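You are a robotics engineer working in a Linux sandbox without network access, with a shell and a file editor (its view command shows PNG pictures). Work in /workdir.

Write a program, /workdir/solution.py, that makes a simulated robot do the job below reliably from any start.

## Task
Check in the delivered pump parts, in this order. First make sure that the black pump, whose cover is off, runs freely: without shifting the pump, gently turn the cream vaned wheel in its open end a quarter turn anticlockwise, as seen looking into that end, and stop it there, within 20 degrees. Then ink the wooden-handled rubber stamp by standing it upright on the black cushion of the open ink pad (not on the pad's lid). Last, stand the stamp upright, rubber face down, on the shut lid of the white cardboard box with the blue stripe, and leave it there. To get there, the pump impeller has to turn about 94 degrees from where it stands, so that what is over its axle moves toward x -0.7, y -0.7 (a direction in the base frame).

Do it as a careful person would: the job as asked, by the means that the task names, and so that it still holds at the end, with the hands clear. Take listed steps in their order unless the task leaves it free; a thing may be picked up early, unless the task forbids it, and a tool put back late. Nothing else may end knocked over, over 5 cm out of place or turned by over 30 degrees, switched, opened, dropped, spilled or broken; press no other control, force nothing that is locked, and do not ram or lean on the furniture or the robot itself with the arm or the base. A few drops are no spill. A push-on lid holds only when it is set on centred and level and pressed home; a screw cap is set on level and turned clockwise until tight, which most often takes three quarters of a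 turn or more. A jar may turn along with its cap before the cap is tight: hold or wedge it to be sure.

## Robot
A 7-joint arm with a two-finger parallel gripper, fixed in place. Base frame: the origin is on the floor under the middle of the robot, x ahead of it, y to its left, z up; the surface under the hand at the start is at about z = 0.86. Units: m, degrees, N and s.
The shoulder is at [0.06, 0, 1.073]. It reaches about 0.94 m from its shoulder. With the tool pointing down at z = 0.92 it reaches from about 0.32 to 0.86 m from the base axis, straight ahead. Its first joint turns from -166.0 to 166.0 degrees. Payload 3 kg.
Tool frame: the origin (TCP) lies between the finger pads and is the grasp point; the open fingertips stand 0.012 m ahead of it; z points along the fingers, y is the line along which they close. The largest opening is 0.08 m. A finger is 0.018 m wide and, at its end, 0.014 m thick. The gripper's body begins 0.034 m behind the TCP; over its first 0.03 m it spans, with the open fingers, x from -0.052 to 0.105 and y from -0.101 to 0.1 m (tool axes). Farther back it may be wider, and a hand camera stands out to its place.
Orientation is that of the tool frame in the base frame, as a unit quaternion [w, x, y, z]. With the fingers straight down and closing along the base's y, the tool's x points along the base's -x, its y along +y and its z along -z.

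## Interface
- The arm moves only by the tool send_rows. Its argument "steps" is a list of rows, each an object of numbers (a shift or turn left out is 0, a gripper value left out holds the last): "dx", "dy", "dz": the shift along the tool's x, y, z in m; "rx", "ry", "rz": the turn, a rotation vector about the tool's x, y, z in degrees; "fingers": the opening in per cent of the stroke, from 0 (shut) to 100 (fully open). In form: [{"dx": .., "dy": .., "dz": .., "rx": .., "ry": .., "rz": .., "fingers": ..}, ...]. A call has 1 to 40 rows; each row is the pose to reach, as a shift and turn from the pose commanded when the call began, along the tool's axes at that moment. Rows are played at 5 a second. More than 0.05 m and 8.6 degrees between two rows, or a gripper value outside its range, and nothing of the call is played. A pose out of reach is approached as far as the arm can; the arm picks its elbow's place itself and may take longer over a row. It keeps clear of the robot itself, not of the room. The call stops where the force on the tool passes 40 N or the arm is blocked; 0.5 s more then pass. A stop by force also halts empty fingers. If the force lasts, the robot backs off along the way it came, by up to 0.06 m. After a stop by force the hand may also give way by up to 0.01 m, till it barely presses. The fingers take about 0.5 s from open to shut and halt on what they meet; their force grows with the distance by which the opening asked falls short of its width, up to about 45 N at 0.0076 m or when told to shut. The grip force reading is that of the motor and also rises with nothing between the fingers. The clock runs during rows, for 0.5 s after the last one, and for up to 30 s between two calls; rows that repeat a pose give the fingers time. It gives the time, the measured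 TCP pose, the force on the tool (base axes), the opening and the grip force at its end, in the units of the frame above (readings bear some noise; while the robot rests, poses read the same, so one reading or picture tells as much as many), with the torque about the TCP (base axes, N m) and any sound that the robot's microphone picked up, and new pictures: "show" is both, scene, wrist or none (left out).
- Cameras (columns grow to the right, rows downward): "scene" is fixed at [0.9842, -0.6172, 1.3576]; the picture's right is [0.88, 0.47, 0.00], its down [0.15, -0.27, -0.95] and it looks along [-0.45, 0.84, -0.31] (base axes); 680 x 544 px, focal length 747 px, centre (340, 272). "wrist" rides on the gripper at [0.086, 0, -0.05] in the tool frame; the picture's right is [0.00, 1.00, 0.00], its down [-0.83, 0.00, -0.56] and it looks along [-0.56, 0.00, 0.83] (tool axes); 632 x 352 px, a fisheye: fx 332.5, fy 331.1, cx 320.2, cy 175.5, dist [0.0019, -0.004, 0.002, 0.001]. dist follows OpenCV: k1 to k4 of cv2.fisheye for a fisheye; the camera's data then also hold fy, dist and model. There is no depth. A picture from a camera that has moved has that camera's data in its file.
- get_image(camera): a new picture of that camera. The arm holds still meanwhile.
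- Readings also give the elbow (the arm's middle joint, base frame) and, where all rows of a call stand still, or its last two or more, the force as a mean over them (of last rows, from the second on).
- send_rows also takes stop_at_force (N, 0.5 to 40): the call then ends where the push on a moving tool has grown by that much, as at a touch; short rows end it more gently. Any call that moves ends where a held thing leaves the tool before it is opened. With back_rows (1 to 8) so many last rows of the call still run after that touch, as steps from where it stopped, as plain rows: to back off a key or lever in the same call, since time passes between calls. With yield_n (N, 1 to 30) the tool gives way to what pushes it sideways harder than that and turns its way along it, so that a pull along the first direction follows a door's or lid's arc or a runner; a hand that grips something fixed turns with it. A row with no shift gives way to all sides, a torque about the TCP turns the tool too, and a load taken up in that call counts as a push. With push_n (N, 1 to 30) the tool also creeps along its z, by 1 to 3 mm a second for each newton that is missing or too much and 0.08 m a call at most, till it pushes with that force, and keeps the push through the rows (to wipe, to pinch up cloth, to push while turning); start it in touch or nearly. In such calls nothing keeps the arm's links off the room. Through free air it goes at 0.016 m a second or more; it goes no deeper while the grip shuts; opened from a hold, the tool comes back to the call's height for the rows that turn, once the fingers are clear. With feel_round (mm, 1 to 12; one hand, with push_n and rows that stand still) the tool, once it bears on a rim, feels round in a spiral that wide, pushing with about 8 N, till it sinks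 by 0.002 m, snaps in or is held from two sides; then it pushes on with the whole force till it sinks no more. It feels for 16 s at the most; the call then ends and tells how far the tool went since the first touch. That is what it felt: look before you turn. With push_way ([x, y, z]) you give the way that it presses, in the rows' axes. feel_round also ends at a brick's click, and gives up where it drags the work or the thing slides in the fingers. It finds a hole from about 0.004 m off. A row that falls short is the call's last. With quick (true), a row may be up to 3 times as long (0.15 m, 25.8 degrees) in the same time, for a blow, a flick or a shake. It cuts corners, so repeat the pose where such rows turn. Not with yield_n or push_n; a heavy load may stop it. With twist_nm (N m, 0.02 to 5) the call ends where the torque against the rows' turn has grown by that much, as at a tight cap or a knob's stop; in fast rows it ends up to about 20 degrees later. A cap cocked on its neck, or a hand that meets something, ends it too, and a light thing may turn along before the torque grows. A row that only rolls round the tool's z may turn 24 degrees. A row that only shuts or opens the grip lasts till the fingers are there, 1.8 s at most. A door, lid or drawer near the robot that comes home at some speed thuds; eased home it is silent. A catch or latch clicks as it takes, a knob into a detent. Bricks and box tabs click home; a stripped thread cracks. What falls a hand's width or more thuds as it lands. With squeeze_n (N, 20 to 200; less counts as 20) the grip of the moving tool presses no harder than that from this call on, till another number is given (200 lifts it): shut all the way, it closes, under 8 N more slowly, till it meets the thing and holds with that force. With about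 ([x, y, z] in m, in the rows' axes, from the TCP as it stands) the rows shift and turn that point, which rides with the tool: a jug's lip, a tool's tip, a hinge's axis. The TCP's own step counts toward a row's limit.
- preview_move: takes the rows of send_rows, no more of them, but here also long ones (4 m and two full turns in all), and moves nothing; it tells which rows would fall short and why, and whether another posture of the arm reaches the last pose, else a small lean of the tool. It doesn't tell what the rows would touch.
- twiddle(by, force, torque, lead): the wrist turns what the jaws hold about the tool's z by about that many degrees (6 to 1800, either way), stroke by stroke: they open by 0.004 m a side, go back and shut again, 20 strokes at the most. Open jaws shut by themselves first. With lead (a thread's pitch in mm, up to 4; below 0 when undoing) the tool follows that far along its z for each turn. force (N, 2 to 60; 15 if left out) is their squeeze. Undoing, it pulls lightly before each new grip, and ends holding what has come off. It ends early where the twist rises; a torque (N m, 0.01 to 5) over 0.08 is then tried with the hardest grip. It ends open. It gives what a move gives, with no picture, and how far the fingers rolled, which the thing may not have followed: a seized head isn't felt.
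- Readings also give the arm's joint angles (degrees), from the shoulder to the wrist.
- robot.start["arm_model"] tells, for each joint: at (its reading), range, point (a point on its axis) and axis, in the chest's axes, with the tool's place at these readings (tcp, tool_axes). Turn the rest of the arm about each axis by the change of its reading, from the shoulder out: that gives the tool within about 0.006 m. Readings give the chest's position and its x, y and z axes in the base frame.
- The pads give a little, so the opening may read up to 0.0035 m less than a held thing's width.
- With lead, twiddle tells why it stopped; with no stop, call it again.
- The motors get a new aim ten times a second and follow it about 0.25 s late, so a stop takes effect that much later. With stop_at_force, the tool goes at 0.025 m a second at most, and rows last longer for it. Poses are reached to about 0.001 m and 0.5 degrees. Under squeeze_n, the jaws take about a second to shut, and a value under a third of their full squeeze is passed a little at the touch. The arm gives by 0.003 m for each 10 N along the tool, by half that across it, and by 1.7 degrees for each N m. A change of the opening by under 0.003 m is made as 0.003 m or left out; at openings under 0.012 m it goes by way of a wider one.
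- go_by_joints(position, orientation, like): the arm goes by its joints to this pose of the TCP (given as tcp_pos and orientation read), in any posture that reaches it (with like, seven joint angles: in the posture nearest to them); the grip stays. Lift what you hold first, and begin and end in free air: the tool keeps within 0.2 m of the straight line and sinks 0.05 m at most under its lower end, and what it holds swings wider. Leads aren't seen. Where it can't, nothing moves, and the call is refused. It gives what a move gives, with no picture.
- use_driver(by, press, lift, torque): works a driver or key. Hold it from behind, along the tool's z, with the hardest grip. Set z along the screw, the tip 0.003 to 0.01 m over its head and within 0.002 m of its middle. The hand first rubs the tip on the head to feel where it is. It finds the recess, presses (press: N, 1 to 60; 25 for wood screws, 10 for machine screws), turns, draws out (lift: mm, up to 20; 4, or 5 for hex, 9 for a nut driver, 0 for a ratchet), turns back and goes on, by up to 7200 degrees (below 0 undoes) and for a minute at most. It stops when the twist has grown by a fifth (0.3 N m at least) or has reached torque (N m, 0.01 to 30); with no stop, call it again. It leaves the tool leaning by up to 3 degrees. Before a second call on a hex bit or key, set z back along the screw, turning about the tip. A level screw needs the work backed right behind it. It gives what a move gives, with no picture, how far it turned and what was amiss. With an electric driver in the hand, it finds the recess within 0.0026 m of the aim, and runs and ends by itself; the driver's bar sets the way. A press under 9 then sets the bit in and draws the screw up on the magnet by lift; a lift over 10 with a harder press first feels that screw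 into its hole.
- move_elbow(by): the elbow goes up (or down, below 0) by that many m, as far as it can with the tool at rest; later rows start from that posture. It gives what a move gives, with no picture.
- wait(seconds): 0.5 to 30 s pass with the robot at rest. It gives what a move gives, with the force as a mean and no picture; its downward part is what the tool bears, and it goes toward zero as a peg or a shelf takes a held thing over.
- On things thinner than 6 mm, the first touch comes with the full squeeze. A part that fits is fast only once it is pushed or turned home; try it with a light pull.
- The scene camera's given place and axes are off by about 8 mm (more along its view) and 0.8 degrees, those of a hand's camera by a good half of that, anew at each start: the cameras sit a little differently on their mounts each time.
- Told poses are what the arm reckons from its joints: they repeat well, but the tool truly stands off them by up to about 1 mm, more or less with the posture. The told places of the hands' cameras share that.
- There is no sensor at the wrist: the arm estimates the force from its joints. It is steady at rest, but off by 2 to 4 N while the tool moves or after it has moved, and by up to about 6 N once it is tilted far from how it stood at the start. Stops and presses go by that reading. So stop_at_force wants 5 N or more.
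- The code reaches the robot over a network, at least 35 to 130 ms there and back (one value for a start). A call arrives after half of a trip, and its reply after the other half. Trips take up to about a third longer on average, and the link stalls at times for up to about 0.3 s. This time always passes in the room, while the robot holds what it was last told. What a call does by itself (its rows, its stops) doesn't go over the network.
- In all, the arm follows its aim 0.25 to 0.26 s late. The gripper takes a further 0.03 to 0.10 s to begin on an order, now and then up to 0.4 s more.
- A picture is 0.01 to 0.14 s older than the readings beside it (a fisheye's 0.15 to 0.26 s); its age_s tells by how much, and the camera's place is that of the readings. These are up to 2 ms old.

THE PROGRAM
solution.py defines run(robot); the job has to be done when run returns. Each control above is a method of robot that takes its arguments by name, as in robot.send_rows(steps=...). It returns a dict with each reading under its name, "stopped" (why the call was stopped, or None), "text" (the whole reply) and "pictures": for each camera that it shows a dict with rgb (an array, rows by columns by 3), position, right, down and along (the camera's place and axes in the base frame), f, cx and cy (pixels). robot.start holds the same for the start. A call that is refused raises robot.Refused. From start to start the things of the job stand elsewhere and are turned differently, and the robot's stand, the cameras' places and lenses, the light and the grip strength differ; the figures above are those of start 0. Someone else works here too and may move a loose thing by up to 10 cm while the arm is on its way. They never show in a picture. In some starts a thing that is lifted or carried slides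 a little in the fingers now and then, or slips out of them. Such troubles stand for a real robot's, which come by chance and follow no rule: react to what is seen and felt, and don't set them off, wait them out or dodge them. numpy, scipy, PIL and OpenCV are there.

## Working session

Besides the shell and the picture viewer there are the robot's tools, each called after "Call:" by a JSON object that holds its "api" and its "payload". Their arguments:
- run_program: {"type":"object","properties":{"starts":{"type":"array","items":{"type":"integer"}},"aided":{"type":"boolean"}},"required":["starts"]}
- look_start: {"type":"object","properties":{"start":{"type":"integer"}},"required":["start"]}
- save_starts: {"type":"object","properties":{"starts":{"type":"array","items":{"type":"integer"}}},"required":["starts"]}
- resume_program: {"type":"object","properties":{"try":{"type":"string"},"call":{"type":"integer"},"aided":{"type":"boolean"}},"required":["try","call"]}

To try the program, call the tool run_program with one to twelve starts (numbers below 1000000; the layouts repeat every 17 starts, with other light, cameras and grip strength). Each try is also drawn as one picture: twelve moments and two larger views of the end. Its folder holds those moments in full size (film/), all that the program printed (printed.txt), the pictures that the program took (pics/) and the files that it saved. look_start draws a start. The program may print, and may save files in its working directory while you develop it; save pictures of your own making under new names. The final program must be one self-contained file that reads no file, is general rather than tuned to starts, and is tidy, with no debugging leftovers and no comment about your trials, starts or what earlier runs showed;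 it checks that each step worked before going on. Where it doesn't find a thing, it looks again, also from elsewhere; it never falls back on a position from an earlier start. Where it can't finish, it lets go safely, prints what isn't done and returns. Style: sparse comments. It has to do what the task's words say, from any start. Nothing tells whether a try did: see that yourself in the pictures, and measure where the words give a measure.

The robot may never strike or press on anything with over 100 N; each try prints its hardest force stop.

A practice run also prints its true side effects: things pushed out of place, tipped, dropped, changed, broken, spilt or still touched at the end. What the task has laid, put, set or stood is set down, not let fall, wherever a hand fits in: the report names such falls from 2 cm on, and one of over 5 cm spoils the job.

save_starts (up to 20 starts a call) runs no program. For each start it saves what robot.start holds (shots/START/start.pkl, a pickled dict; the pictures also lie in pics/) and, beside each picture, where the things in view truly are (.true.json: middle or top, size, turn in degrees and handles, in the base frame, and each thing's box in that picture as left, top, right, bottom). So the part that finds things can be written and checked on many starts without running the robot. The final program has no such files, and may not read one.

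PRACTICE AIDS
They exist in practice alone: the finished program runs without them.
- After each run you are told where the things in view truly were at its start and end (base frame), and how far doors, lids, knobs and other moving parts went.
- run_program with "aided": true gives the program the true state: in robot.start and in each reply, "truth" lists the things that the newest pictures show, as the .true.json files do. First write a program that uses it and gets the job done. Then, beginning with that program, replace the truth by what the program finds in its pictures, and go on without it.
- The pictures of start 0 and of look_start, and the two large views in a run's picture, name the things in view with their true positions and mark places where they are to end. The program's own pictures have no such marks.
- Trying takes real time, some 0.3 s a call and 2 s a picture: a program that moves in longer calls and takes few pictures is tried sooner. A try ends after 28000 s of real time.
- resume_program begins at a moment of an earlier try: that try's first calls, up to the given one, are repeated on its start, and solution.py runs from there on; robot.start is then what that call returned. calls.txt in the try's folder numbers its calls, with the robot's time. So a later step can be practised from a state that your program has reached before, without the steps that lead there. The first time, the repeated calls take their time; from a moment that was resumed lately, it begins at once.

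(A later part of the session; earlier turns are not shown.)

View /workdir/v/wr.png

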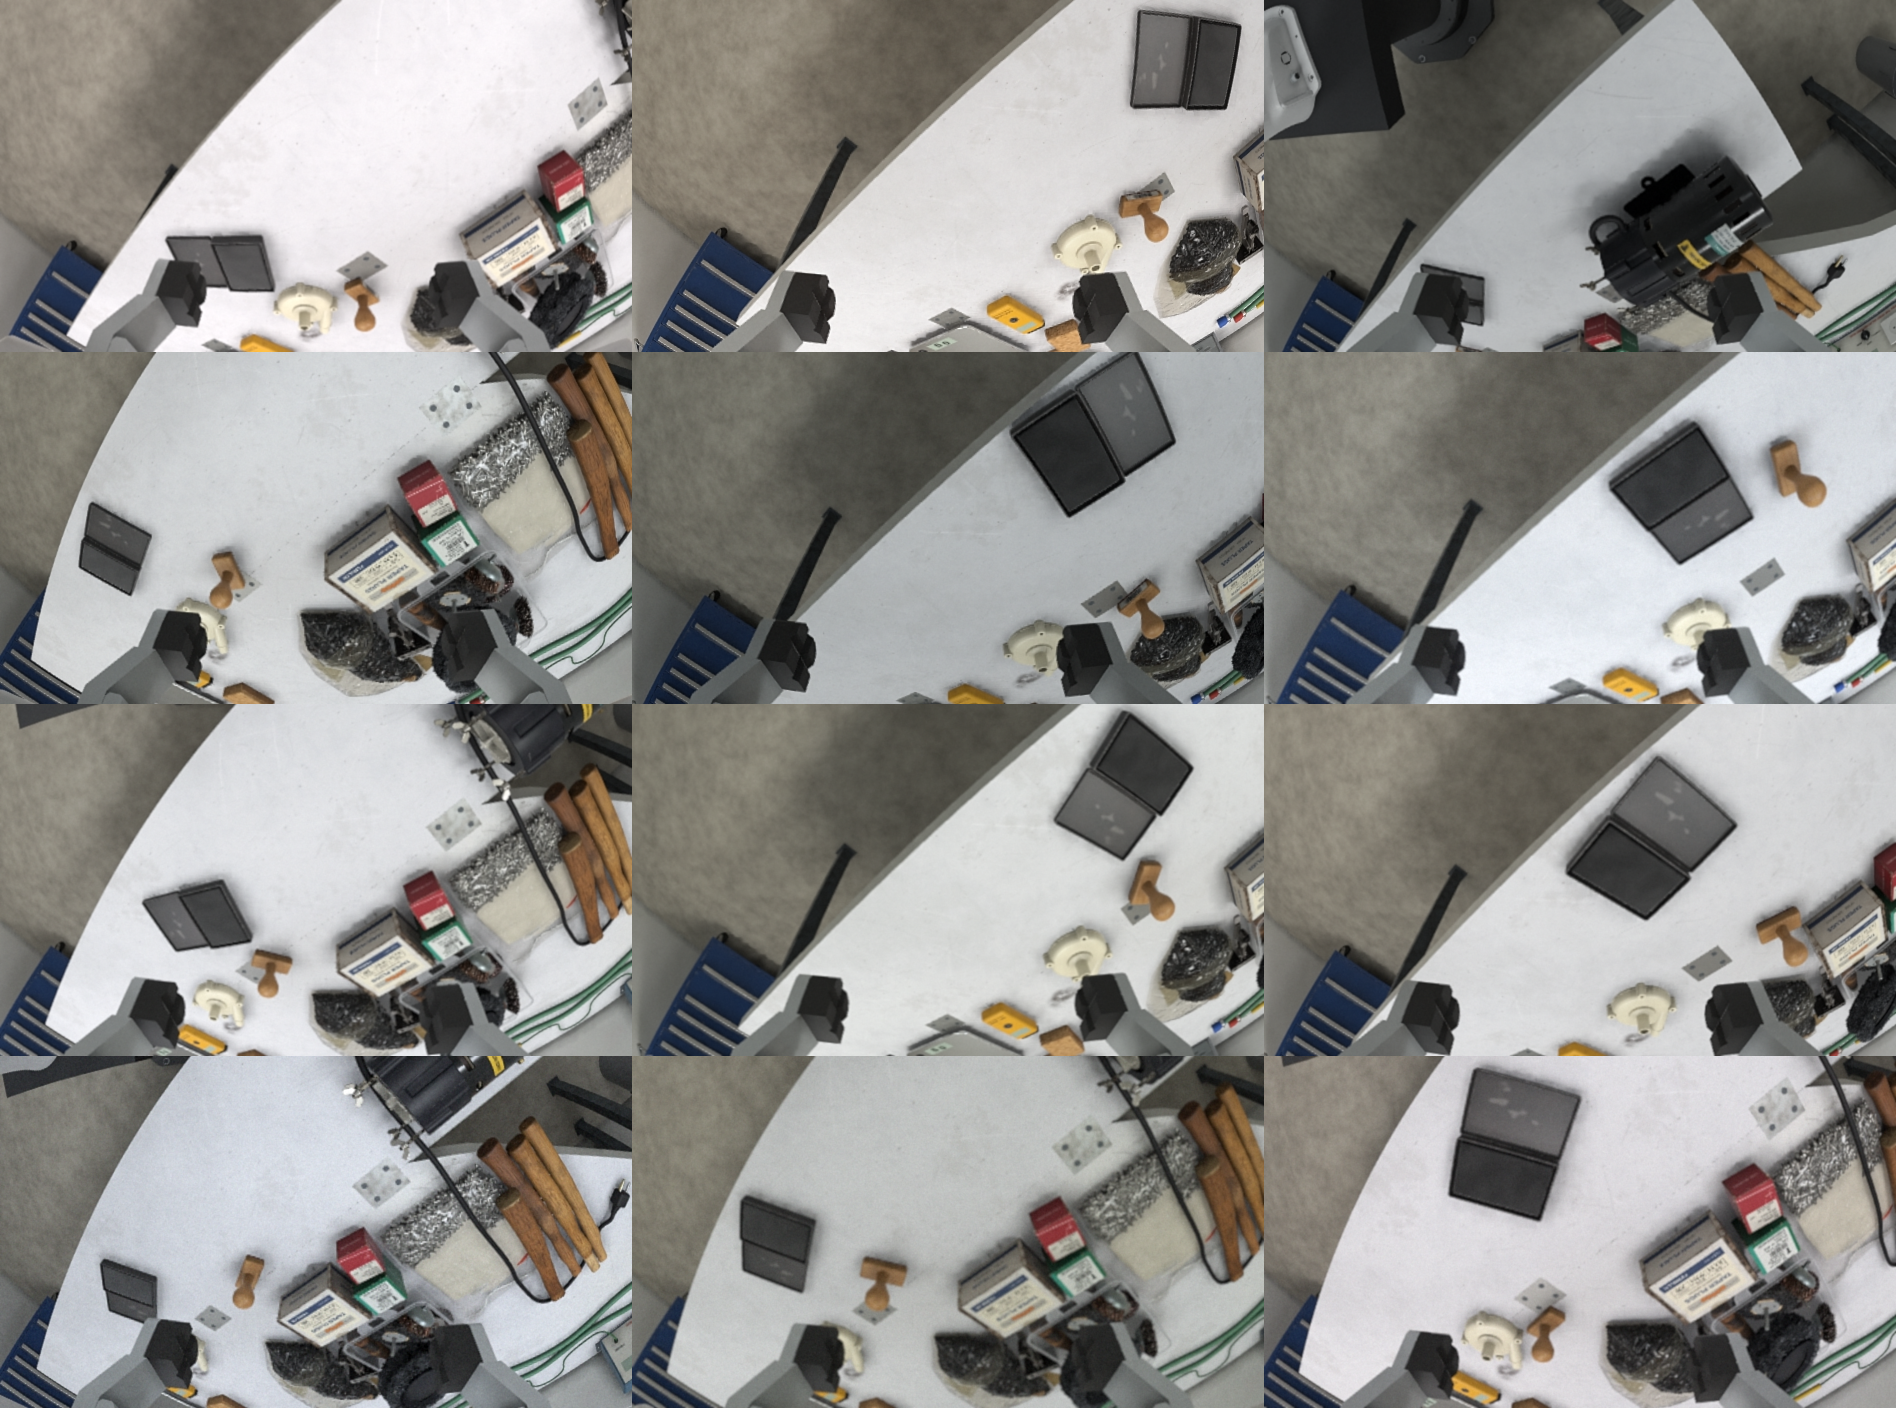

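```bash
cd /workdir; python3 -c "
import cv2,numpy as np,json
out=[]
for i in [1,2,3,6,7,9,12,14,16]:
    im=cv2.imread(f'shots/{i}/pics/000_scene.png')
    T=json.load(open(f'shots/{i}/pics/000_scene.true.json'))['things']
    b=[t for t in T if t['name']=='pump impeller'][0]['box']
    cx,cy=(b[0]+b[2])//2,(b[1]+b[3])//2
    c=cv2.getRectSubPix(im,(150,130),(cx,cy))
    c=(255*(c/255)**0.7).astype(np.uint8)
    out.append(cv2.resize(c,None,fx=4,fy=4,interpolation=cv2.INTER_CUBIC))
cv2.imwrite('v/p.png',np.vstack([np.hstack(out[k:k+3]) for k in range(0,9,3)]))
"; python3 - <<'E'
import json
for i in (2,3,9):
  for t in json.load(open(f'/workdir/shots/{i}/pics/000_wrist.true.json'))['things']+json.load(open(f'/workdir/shots/{i}/pics/000_scene.true.json'))['things']:
    if 'pump' in t['name'] or 'wing' in t['name']: print(i,t)
E
```

```text
2 {'name': 'pump impeller', 'centre': [0.279, 0.584, 0.918], 'moves': 'turns', 'axis': [0.71, -0.71, 0.0], 'pivot': [0.28, 0.584, 0.918], 'now': -3.9, 'shut_open': [0.0, 360.0]}
2 {'name': 'small wing nut', 'centre': [0.27, 0.541, 0.945], 'size': [0.023, 0.009, 0.012], 'yaw': 45.0, 'tilt': 90, 'foot_top_z': [0.941, 0.95], 'box': [316, 281, 333, 292]}
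2 {'name': 'water pump', 'centre': [0.222, 0.641, 0.912], 'size': [0.116, 0.105, 0.214], 'yaw': 45.0, 'tilt': 90, 'foot_top_z': [0.86, 0.965], 'box': [323, 153, 511, 315]}
2 {'name': 'small wing nut', 'centre': [0.316, 0.587, 0.954], 'size': [0.023, 0.009, 0.012], 'yaw': 45.0, 'tilt': 90, 'foot_top_z': [0.95, 0.959], 'box': [352, 308, 368, 319]}
2 {'name': 'small wing nut', 'centre': [0.277, 0.548, 0.881], 'size': [0.023, 0.009, 0.012], 'yaw': 45.0, 'tilt': 90, 'foot_top_z': [0.877, 0.886], 'box': [322, 247, 336, 255]}
2 {'name': 'small wing nut', 'centre': [0.322, 0.593, 0.89], 'size': [0.009, 0.023, 0.012], 'yaw': 45.0, 'tilt': 90, 'foot_top_z': [0.879, 0.902]}
2 {'name': 'pump impeller', 'centre': [0.279, 0.584, 0.918], 'moves': 'turns', 'axis': [0.71, -0.71, 0.0], 'pivot': [0.28, 0.584, 0.918], 'now': -3.9, 'shut_open': [0.0, 360.0], 'box': [544, 318, 573, 369]}
2 {'name': 'small wing nut', 'centre': [0.27, 0.541, 0.945], 'size': [0.023, 0.009, 0.012], 'yaw': 45.0, 'tilt': 90, 'foot_top_z': [0.941, 0.95], 'box': [520, 303, 535, 316]}
2 {'name': 'water pump', 'centre': [0.222, 0.641, 0.912], 'size': [0.116, 0.105, 0.214], 'yaw': 45.0, 'tilt': 90, 'foot_top_z': [0.86, 0.965], 'box': [524, 296, 680, 411]}
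2 {'name': 'small wing nut', 'centre': [0.316, 0.587, 0.954], 'size': [0.023, 0.009, 0.012], 'yaw': 45.0, 'tilt': 90, 'foot_top_z': [0.95, 0.959], 'box': [543, 319, 560, 328]}
2 {'name': 'small wing nut', 'centre': [0.277, 0.548, 0.881], 'size': [0.023, 0.009, 0.012], 'yaw': 45.0, 'tilt': 90, 'foot_top_z': [0.877, 0.886], 'box': [519, 358, 533, 370]}
2 {'name': 'small wing nut', 'centre': [0.322, 0.593, 0.89], 'size': [0.009, 0.023, 0.012], 'yaw': 45.0, 'tilt': 90, 'foot_top_z': [0.879, 0.902], 'box': [543, 374, 557, 392]}
3 {'name': 'pump impeller', 'centre': [0.208, 0.584, 0.918], 'moves': 'turns', 'axis': [0.71, -0.71, 0.0], 'pivot': [0.209, 0.584, 0.918], 'now': -3.9, 'shut_open': [0.0, 360.0], 'box': [450, -83, 509, -22]}
3 {'name': 'small wing nut', 'centre': [0.245, 0.587, 0.954], 'size': [0.023, 0.009, 0.012], 'yaw': 45.0, 'tilt': 90, 'foot_top_z': [0.95, 0.959], 'box': [484, -25, 511, 3]}
3 {'name': 'small wing nut', 'centre': [0.2, 0.541, 0.945], 'size': [0.023, 0.009, 0.012], 'yaw': 45.0, 'tilt': 90, 'foot_top_z': [0.941, 0.95], 'box': [432, -86, 461, -58]}
3 {'name': 'small wing nut', 'centre': [0.251, 0.593, 0.89], 'size': [0.009, 0.023, 0.012], 'yaw': 45.0, 'tilt': 90, 'foot_top_z': [0.879, 0.902], 'box': [461, -19, 482, -2]}
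3 {'name': 'small wing nut', 'centre': [0.206, 0.548, 0.881], 'size': [0.023, 0.009, 0.012], 'yaw': 45.0, 'tilt': 90, 'foot_top_z': [0.877, 0.886], 'box': [419, -69, 440, -47]}
3 {'name': 'water pump', 'centre': [0.151, 0.641, 0.912], 'size': [0.116, 0.105, 0.214], 'yaw': 45.0, 'tilt': 90, 'foot_top_z': [0.86, 0.965], 'box': [391, -197, 687, 61]}
3 {'name': 'pump impeller', 'centre': [0.208, 0.584, 0.918], 'moves': 'turns', 'axis': [0.71, -0.71, 0.0], 'pivot': [0.209, 0.584, 0.918], 'now': -3.9, 'shut_open': [0.0, 360.0], 'box': [565, 351, 582, 407]}
3 {'name': 'small wing nut', 'centre': [0.245, 0.587, 0.954], 'size': [0.023, 0.009, 0.012], 'yaw': 45.0, 'tilt': 90, 'foot_top_z': [0.95, 0.959], 'box': [548, 352, 562, 363]}
3 {'name': 'small wing nut', 'centre': [0.2, 0.541, 0.945], 'size': [0.023, 0.009, 0.012], 'yaw': 45.0, 'tilt': 90, 'foot_top_z': [0.941, 0.95], 'box': [548, 327, 561, 342]}
3 {'name': 'small wing nut', 'centre': [0.251, 0.593, 0.89], 'size': [0.009, 0.023, 0.012], 'yaw': 45.0, 'tilt': 90, 'foot_top_z': [0.879, 0.902], 'box': [539, 409, 553, 426]}
3 {'name': 'small wing nut', 'centre': [0.206, 0.548, 0.881], 'size': [0.023, 0.009, 0.012], 'yaw': 45.0, 'tilt': 90, 'foot_top_z': [0.877, 0.886], 'box': [540, 384, 553, 399]}
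3 {'name': 'water pump', 'centre': [0.151, 0.641, 0.912], 'size': [0.116, 0.105, 0.214], 'yaw': 45.0, 'tilt': 90, 'foot_top_z': [0.86, 0.965], 'box': [544, 332, 680, 478]}
9 {'name': 'pump impeller', 'centre': [0.208, 0.584, 0.918], 'moves': 'turns', 'axis': [0.71, -0.71, 0.0], 'pivot': [0.209, 0.584, 0.918], 'now': -3.9, 'shut_open': [0.0, 360.0], 'box': [372, 23, 416, 69]}
9 {'name': 'small wing nut', 'centre': [0.245, 0.587, 0.954], 'size': [0.023, 0.009, 0.012], 'yaw': 45.0, 'tilt': 90, 'foot_top_z': [0.95, 0.959], 'box': [390, 83, 410, 104]}
9 {'name': 'small wing nut', 'centre': [0.199, 0.541, 0.945], 'size': [0.023, 0.009, 0.012], 'yaw': 45.0, 'tilt': 90, 'foot_top_z': [0.941, 0.95], 'box': [342, 32, 364, 52]}
9 {'name': 'small wing nut', 'centre': [0.251, 0.593, 0.89], 'size': [0.009, 0.023, 0.012], 'yaw': 45.0, 'tilt': 90, 'foot_top_z': [0.879, 0.902], 'box': [387, 71, 402, 85]}
9 {'name': 'small wing nut', 'centre': [0.206, 0.548, 0.881], 'size': [0.023, 0.009, 0.012], 'yaw': 45.0, 'tilt': 90, 'foot_top_z': [0.877, 0.886], 'box': [345, 27, 361, 43]}
9 {'name': 'water pump', 'centre': [0.151, 0.641, 0.912], 'size': [0.116, 0.105, 0.214], 'yaw': 45.0, 'tilt': 90, 'foot_top_z': [0.86, 0.965], 'box': [345, -120, 589, 111]}
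9 {'name': 'pump cord', 'centre': [0.377, 0.796, 0.88], 'corners': [[0.557, 0.972, 0.867], [0.348, 1.021, 0.873], [0.126, 0.558, 0.908], [0.161, 0.546, 0.904]], 'top_z': 0.909, 'box': [350, -43, 612, 261]}
9 {'name': 'pump impeller', 'centre': [0.208, 0.584, 0.918], 'moves': 'turns', 'axis': [0.71, -0.71, 0.0], 'pivot': [0.209, 0.584, 0.918], 'now': -3.9, 'shut_open': [0.0, 360.0], 'box': [557, 394, 575, 456]}
9 {'name': 'small wing nut', 'centre': [0.245, 0.587, 0.954], 'size': [0.023, 0.009, 0.012], 'yaw': 45.0, 'tilt': 90, 'foot_top_z': [0.95, 0.959], 'box': [535, 392, 550, 403]}
9 {'name': 'small wing nut', 'centre': [0.199, 0.541, 0.945], 'size': [0.023, 0.009, 0.012], 'yaw': 45.0, 'tilt': 90, 'foot_top_z': [0.941, 0.95], 'box': [539, 369, 553, 385]}
9 {'name': 'small wing nut', 'centre': [0.251, 0.593, 0.89], 'size': [0.009, 0.023, 0.012], 'yaw': 45.0, 'tilt': 90, 'foot_top_z': [0.879, 0.902], 'box': [528, 456, 543, 476]}
9 {'name': 'small wing nut', 'centre': [0.206, 0.548, 0.881], 'size': [0.023, 0.009, 0.012], 'yaw': 45.0, 'tilt': 90, 'foot_top_z': [0.877, 0.886], 'box': [532, 434, 546, 449]}
9 {'name': 'water pump', 'centre': [0.151, 0.641, 0.912], 'size': [0.116, 0.105, 0.214], 'yaw': 45.0, 'tilt': 90, 'foot_top_z': [0.86, 0.965], 'box': [532, 373, 680, 537]}
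9 {'name': 'pump cord', 'centre': [0.377, 0.796, 0.88], 'corners': [[0.557, 0.972, 0.867], [0.348, 1.021, 0.873], [0.126, 0.558, 0.908], [0.161, 0.546, 0.904]], 'top_z': 0.909, 'box': [537, 429, 561, 544]}
```

View /workdir/v/p.png

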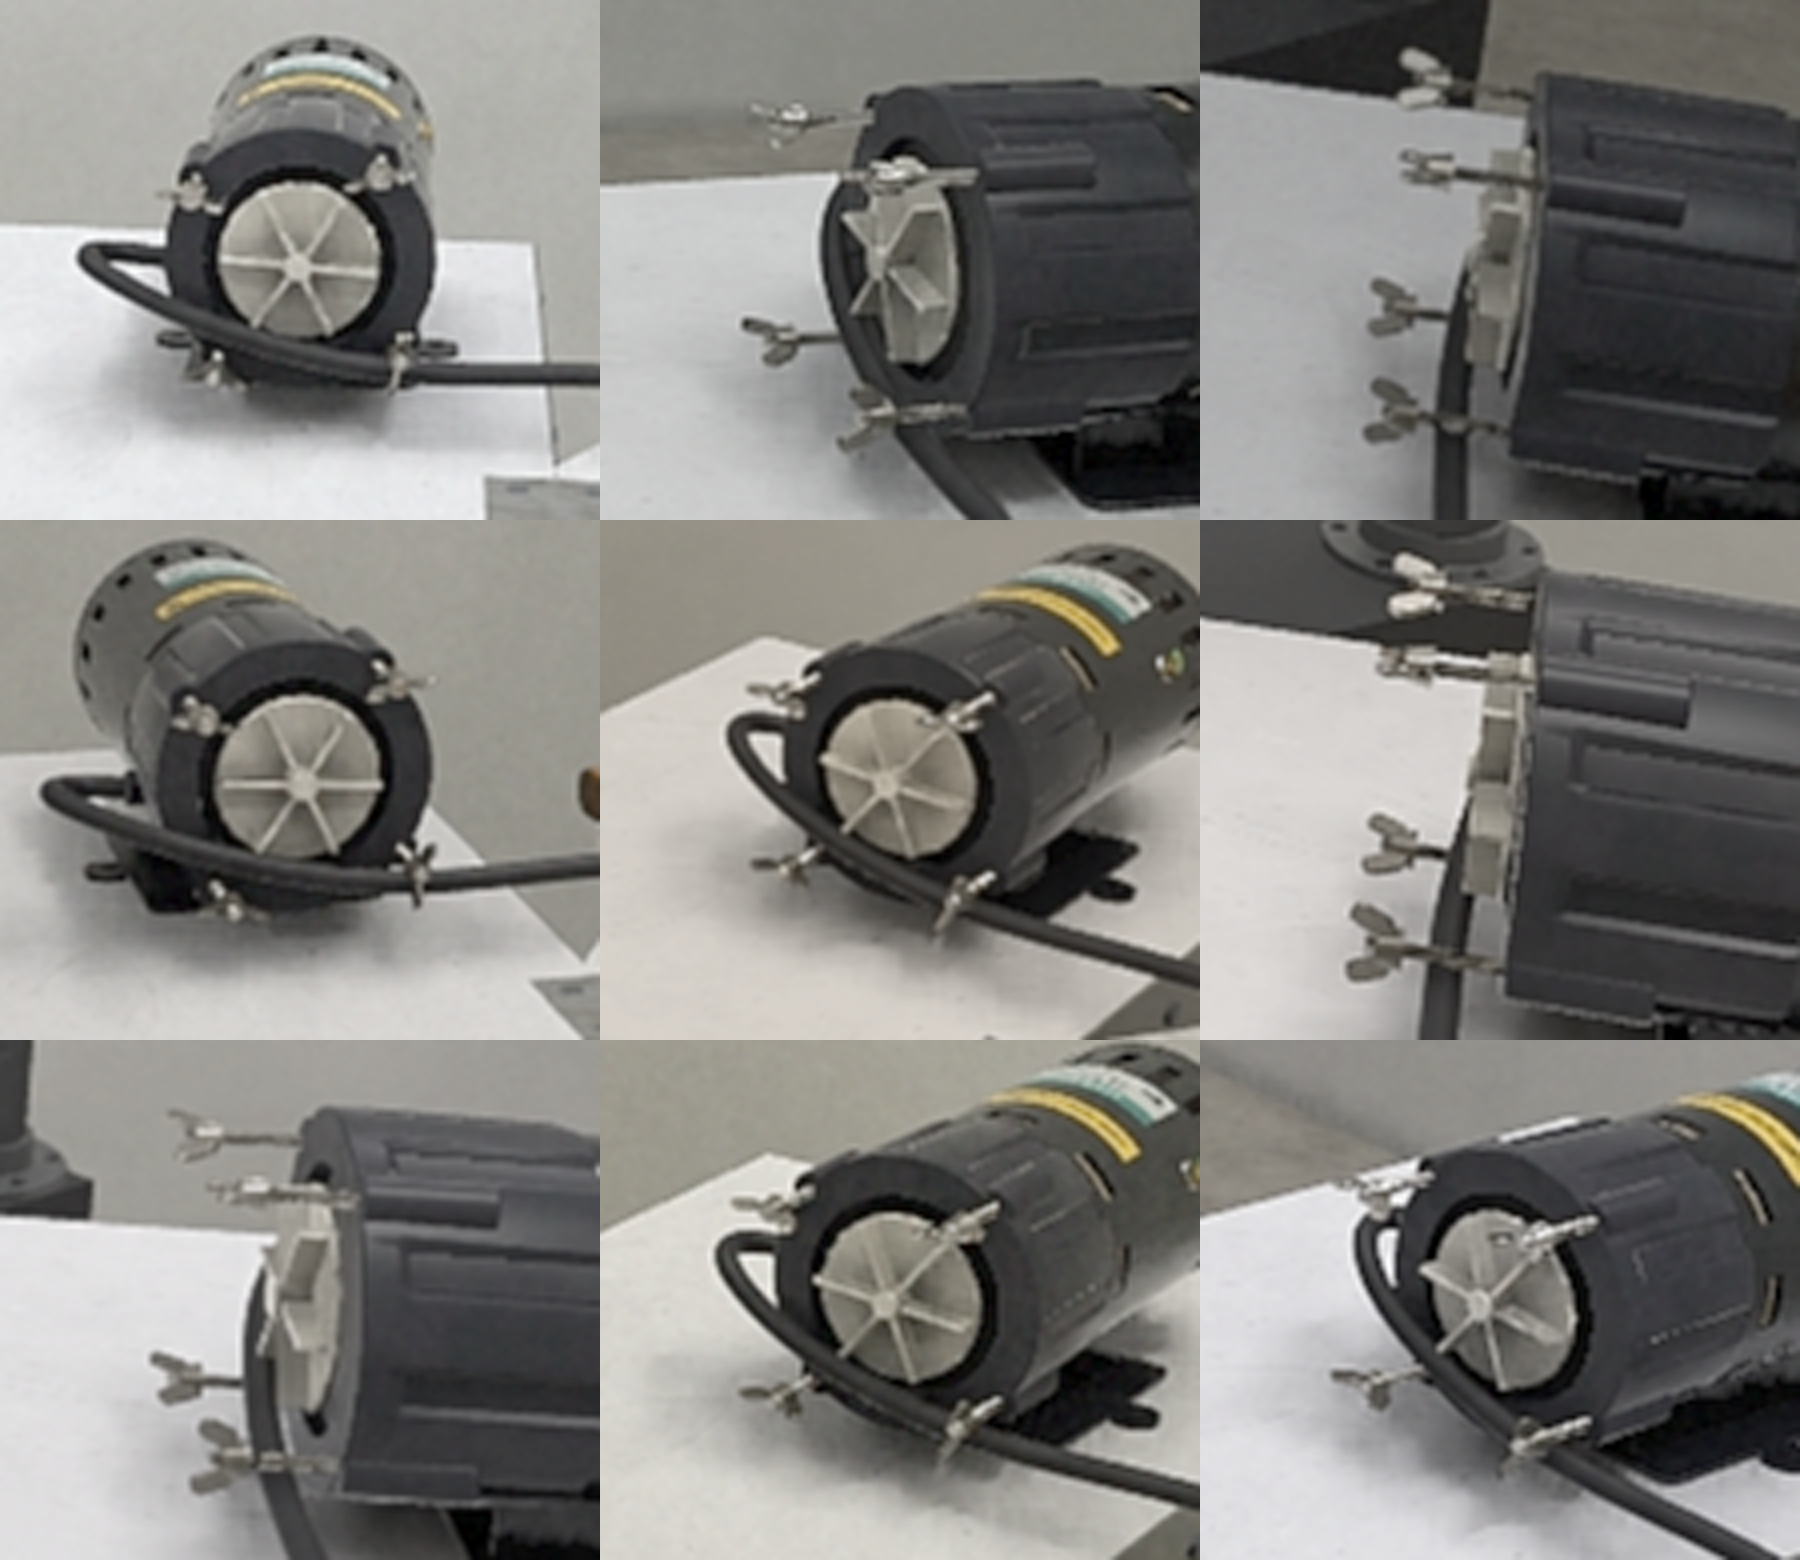

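```bash
cd /workdir; mkdir -p dev; cat > dev/lib0.py <<'E'
import numpy as np, cv2, pickle
from scipy.spatial.transform import Rotation as Rot

def unit(v):
    v=np.asarray(v,float); return v/np.linalg.norm(v)

def hand(az, lean=0.0):
    """camera looks toward azimuth az; lean tips the fingers toward az"""
    a=np.radians(az); l=np.radians(lean)
    f=np.array([np.cos(a),np.sin(a),0]); up=np.array([0,0,1.])
    z=np.sin(l)*f-np.cos(l)*up
    x=-np.cos(l)*f-np.sin(l)*up
    return np.column_stack([x,np.cross(z,x),z])

CAM=np.array([0.086,0,-0.05])
class Arm:
    def __init__(s,robot):
        s.r=robot; s.take(robot.start); s.log=[]
    def take(s,rep):
        s.rep=rep; s.p=np.array(rep['tcp_pos'],float)
        w,x,y,z=rep['orientation']; s.R=Rot.from_quat([x,y,z,w]).as_matrix()
        return rep
    def path(s,poses,step=0.04,turn=8.0,fingers=None,**kw):
        pts=[]; p0,R0=s.p,s.R
        for p,R in poses:
            p=np.asarray(p,float); rv=Rot.from_matrix(R0.T@R).as_rotvec()
            n=int(max(1,np.ceil(np.linalg.norm(p-p0)/step),np.ceil(np.degrees(np.linalg.norm(rv))/turn)))
            for k in range(1,n+1): pts.append((p0+(p-p0)*k/n,R0@Rot.from_rotvec(rv*k/n).as_matrix()))
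            p0,R0=p,R
        for i in range(0,len(pts),40):
            rows=[]
            for p,R in pts[i:i+40]:
                d=s.R.T@(p-s.p); rv=Rot.from_matrix(s.R.T@R).as_rotvec(degrees=True)
                row=dict(zip(('dx','dy','dz','rx','ry','rz'),map(float,(*d,*rv))))
                if fingers is not None: row['fingers']=fingers
                rows.append(row)
            rep=s.take(s.r.send_rows(steps=rows,**kw))
            if rep['stopped']:
                print('STOPPED',rep['stopped']); break
        return rep
    def go(s,p,R=None,**kw):
        return s.path([(p,s.R if R is None else R)],**kw)
    def shot(s,cam='wrist',tag=''):
        rep=s.r.get_image(camera=cam)
        pic=rep['pictures'][cam]
        s.log.append(dict(pic=pic,p=s.p.copy(),R=s.R.copy(),tag=tag,cam=cam,truth=rep.get('truth'),width=s.rep['width'],q=s.rep['joint angles']))
        return rep
    def save(s,name='log.pkl'):
        pickle.dump(s.log,open(name,'wb'))
def thing(rep,name,key=None):
    T=rep['truth']
    if isinstance(T,dict): T=T.get('things',T)
    for t in T:
        if t['name']==name and (key is None or key in t): return t
E
cat > dev/e1.py <<'E'
def run(robot):
    A=Arm(robot)
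    t=thing(robot.start,'pump impeller'); C=np.array(t['pivot']); N=unit(t['axis']); U=np.array([-N[1],N[0],0]); W=np.array([0,0,1.])
    r=A.shot(); print(r.keys()); print(r['text'])
    A.go([0.40,0.25,1.15],hand(45)); print(A.rep['text']); A.shot(tag='over')
    def campose(c,az,lean):
        R=hand(az,lean); return c-R@CAM,R
    for (n,u,w,az,lean) in [(0.25,0,0.22,135,15),(0.16,0,0.12,135,20),(0.12,0,0.06,135,30),(0.12,0,0.04,135,40),(0.12,0.06,0.07,160,30),(0.12,-0.06,0.07,110,30),(0.11,0,0.12,135,0),(0.06,0,0.16,135,-15),(0.0,0,0.18,135,-34)]:
        p,R=campose(C+n*N+u*U+w*W,az,lean)
        print(p)
        if w>=0.1 and n<0.115: A.go(A.p+[0,0,max(0,p[2]-A.p[2])])
        A.go(p,R); print(A.p-p,A.rep['joint angles'],A.rep['force'],A.rep['time_s'])
        A.shot(tag=f'{n} {u} {w}')
    A.go([0.5,0.2,1.12],hand(45))
    S=robot.start['pictures']['scene']
    for az in (50,140):
        A.go(S['position']+0.30*S['along']-0.02*S['right'],hand(az)); A.shot('scene')
    A.go(A.p,fingers=0); A.go(A.p); A.shot('scene'); A.shot()
    A.save()
E
cat dev/lib0.py dev/e1.py > solution.py
```

```text
(no output)
```

Call:
{"api": "run_program", "payload": {"starts": [1], "aided": true}}

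```text
start 1: the program ran to its end; ended at 31 s after 33 calls; force stops 0; side effects: none; picture: runs/002_start1/film.png
truly, at the start (base frame, m): pump impeller middle [0.173, 0.62, 0.918], turned to -3.9 degrees (shut 0.0, open 360.0); rubber stamp middle [0.574, 0.33, 0.899], turned -81.0 degrees; ink pad top [0.374, 0.374, 0.874], turned -174.0 degrees; taper plug box lid middle [0.496, 0.558, 0.914], turned to -0.0 degrees (shut 0.0, open 150.0); ink pad middle [0.378, 0.338, 0.868], turned -174.0 degrees; pump head middle [0.664, 0.282, 0.886], turned -45.0 degrees
truly, at the end (base frame, m): pump impeller middle [0.173, 0.62, 0.918], turned to -3.9 degrees (shut 0.0, open 360.0); rubber stamp middle [0.574, 0.33, 0.899], turned -81.0 degrees; ink pad top [0.374, 0.374, 0.874], turned -174.0 degrees; taper plug box lid middle [0.496, 0.558, 0.914], turned to -0.0 degrees (shut 0.0, open 150.0); button middle [0.817, 0.181, 0.884], slid to -0.0 (shut 0.0, open 0.002); wood moisture meter middle [0.831, 0.194, 0.872], turned -45.0 degrees; pump head middle [0.664, 0.282, 0.886], turned -45.0 degrees; parts scale tare button middle [0.957, 0.017, 0.879], slid to -0.0 (shut 0.0, open 0.002); parts scale middle [0.979, 0.117, 0.869], turned -45.0 degrees; sanding block middle [0.93, 0.315, 0.875], turned 35.0 degrees
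truly, parts that move: pump impeller turns from 0 (shut) to 360 (open) degrees: -3.9 at the start, -3.9 to -3.9 on the way, -3.9 at the end; taper plug box lid turns from 0 (shut) to 150 (open) degrees: -0 at the start, -0 to -0 on the way, -0 at the end; lock washer box lid turns from 0 (shut) to 150 (open) degrees: -0 at the start, -0 to -0 on the way, -0 at the end; cap screw box lid turns from 0 (shut) to 150 (open) degrees: -0 at the start, -0 to -0 on the way, -0 at the end; button slides from 0 (shut) to 2 (open) mm: -0 at the start, -0 to -0 on the way, -0 at the end; parts scale tare button slides from 0 (shut) to 2 (open) mm: -0 at the start, -0 to -0 on the way, -0 at the end
dict_keys(['stopped', 'text', 'taken', 'truth', 'pictures'])
taken
time_s: 1.9
tcp_pos: [0.3995, 0.2502, 1.1502]
orientation: [-0.002, -0.383, 0.924, -0.003]
force: [-0.4, -1.2, 0.2]
moment: [0.14, -0.21, 0.08]
width: 0.0799
gripper_force: 0.0
joint angles: [26.5, -24.9, 8.6, 132.1, 3.5, 72.8, -11.7]
elbow: [0.0021, -0.015, 1.3939]
joints allow a turn about the tool's z of: [180.0, -210.0]
chest position: [-0.0003, -0.0002, 1.073]
chest axes: [[1.0, 0.0, 0.0001], [0.0, 1.0, 0.0001], [-0.0001, -0.0001, 1.0]]
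[0.28188697 0.51011303 1.11196215]
[-0.00018697  0.00048697  0.00153785] [48.9, -2.7, 13.4, 116.9, 16.9, 62.1, -80.3] [-0.3, 1.2, -0.6] 5.0
[0.21690103 0.57509897 1.0204291 ]
[0.00029897 0.00090103 0.0009709 ] [53.2, 7.9, 18.4, 119.7, 21.8, 45.5, -78.0] [0.1, 1.1, 0.4] 6.6
[0.18751111 0.60448889 0.97769873]
[-2.11114743e-04 -7.88885257e-04 -9.87298108e-05] [52.2, 14.4, 22.7, 120.4, 36.4, 36.9, -89.1] [-1.0, 1.3, -1.1] 7.9
[0.18854277 0.60345723 0.97497751]
[-0.00044277  0.00114277  0.00072249] [47.1, 15.2, 26.6, 121.2, 51.8, 37.2, -103.4] [-0.4, 1.8, -1.1] 9.0
[0.2068003  0.61059714 0.98769873]
[ 0.0005997  -0.00139714 -0.00089873] [48.3, 20.8, 23.2, 107.7, 26.9, 56.1, -105.8] [-2.0, 1.9, 0.6] 10.6
[0.18140286 0.5851997  0.98769873]
[9.71361264e-05 2.00304498e-04 1.01270189e-04] [54.9, 7.7, 23.6, 130.5, 37.9, 20.6, -65.4] [-0.2, 2.0, -0.8] 12.7
[0.18997056 0.60202944 0.988     ]
[-2.70562748e-04  7.05627485e-05  1.00000000e-04] [65.5, 17.0, 13.4, 109.1, -5.2, 54.8, -53.5] [-1.2, -0.7, 0.3] 15.3
[0.16583795 0.62616205 1.00744527]
[ 0.00056205 -0.00046205 -0.00034527] [72.9, 24.3, 12.7, 93.9, -17.2, 73.1, -43.5] [0.0, -0.2, -0.9] 17.3
[0.1423557  0.6496443  1.00845753]
[-0.0001557  -0.0002443   0.00044247] [83.5, 39.1, 9.9, 70.6, -28.5, 97.0, -39.0] [-0.5, -0.2, -0.3] 19.6
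```

```bash
cd /workdir; ls runs/002_start1 runs/002_start1/pics; cat > dev/sheet.py <<'E'
import sys,cv2,numpy as np
def sheet(ims,cols,out,scale=1):
    h=max(i.shape[0] for i in ims); w=max(i.shape[1] for i in ims)
    ims=[cv2.copyMakeBorder(i,0,h-i.shape[0],0,w-i.shape[1],0) for i in ims]
    while len(ims)%cols: ims.append(ims[0]*0)
    S=np.vstack([np.hstack(ims[k:k+cols]) for k in range(0,len(ims),cols)])
    if scale!=1: S=cv2.resize(S,None,fx=scale,fy=scale,interpolation=cv2.INTER_AREA if scale<1 else cv2.INTER_CUBIC)
    cv2.imwrite(out,S)
if __name__=='__main__':
    sheet([cv2.imread(f) for f in sys.argv[4:]],int(sys.argv[1]),sys.argv[3],float(sys.argv[2]))
E
python3 dev/sheet.py 3 1 v/a.png runs/002_start1/pics/*wrist.png;  python3 dev/sheet.py 3 1 v/b.png runs/002_start1/pics/*scene.png
```

```text
runs/002_start1:
calls.txt
film
film.png
log.pkl
pics
printed.txt
solution.py

runs/002_start1/pics:
000_scene.json
000_scene.png
000_wrist.json
000_wrist.png
001_wrist.json
001_wrist.png
003_wrist.json
003_wrist.png
006_wrist.json
006_wrist.png
008_wrist.json
008_wrist.png
010_wrist.json
010_wrist.png
012_wrist.json
012_wrist.png
015_wrist.json
015_wrist.png
017_wrist.json
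017_wrist.png
020_wrist.json
020_wrist.png
024_wrist.json
024_wrist.png
027_wrist.json
027_wrist.png
031_scene.json
031_scene.png
033_scene.json
033_scene.png
036_scene.json
036_scene.png
037_wrist.json
037_wrist.png
```

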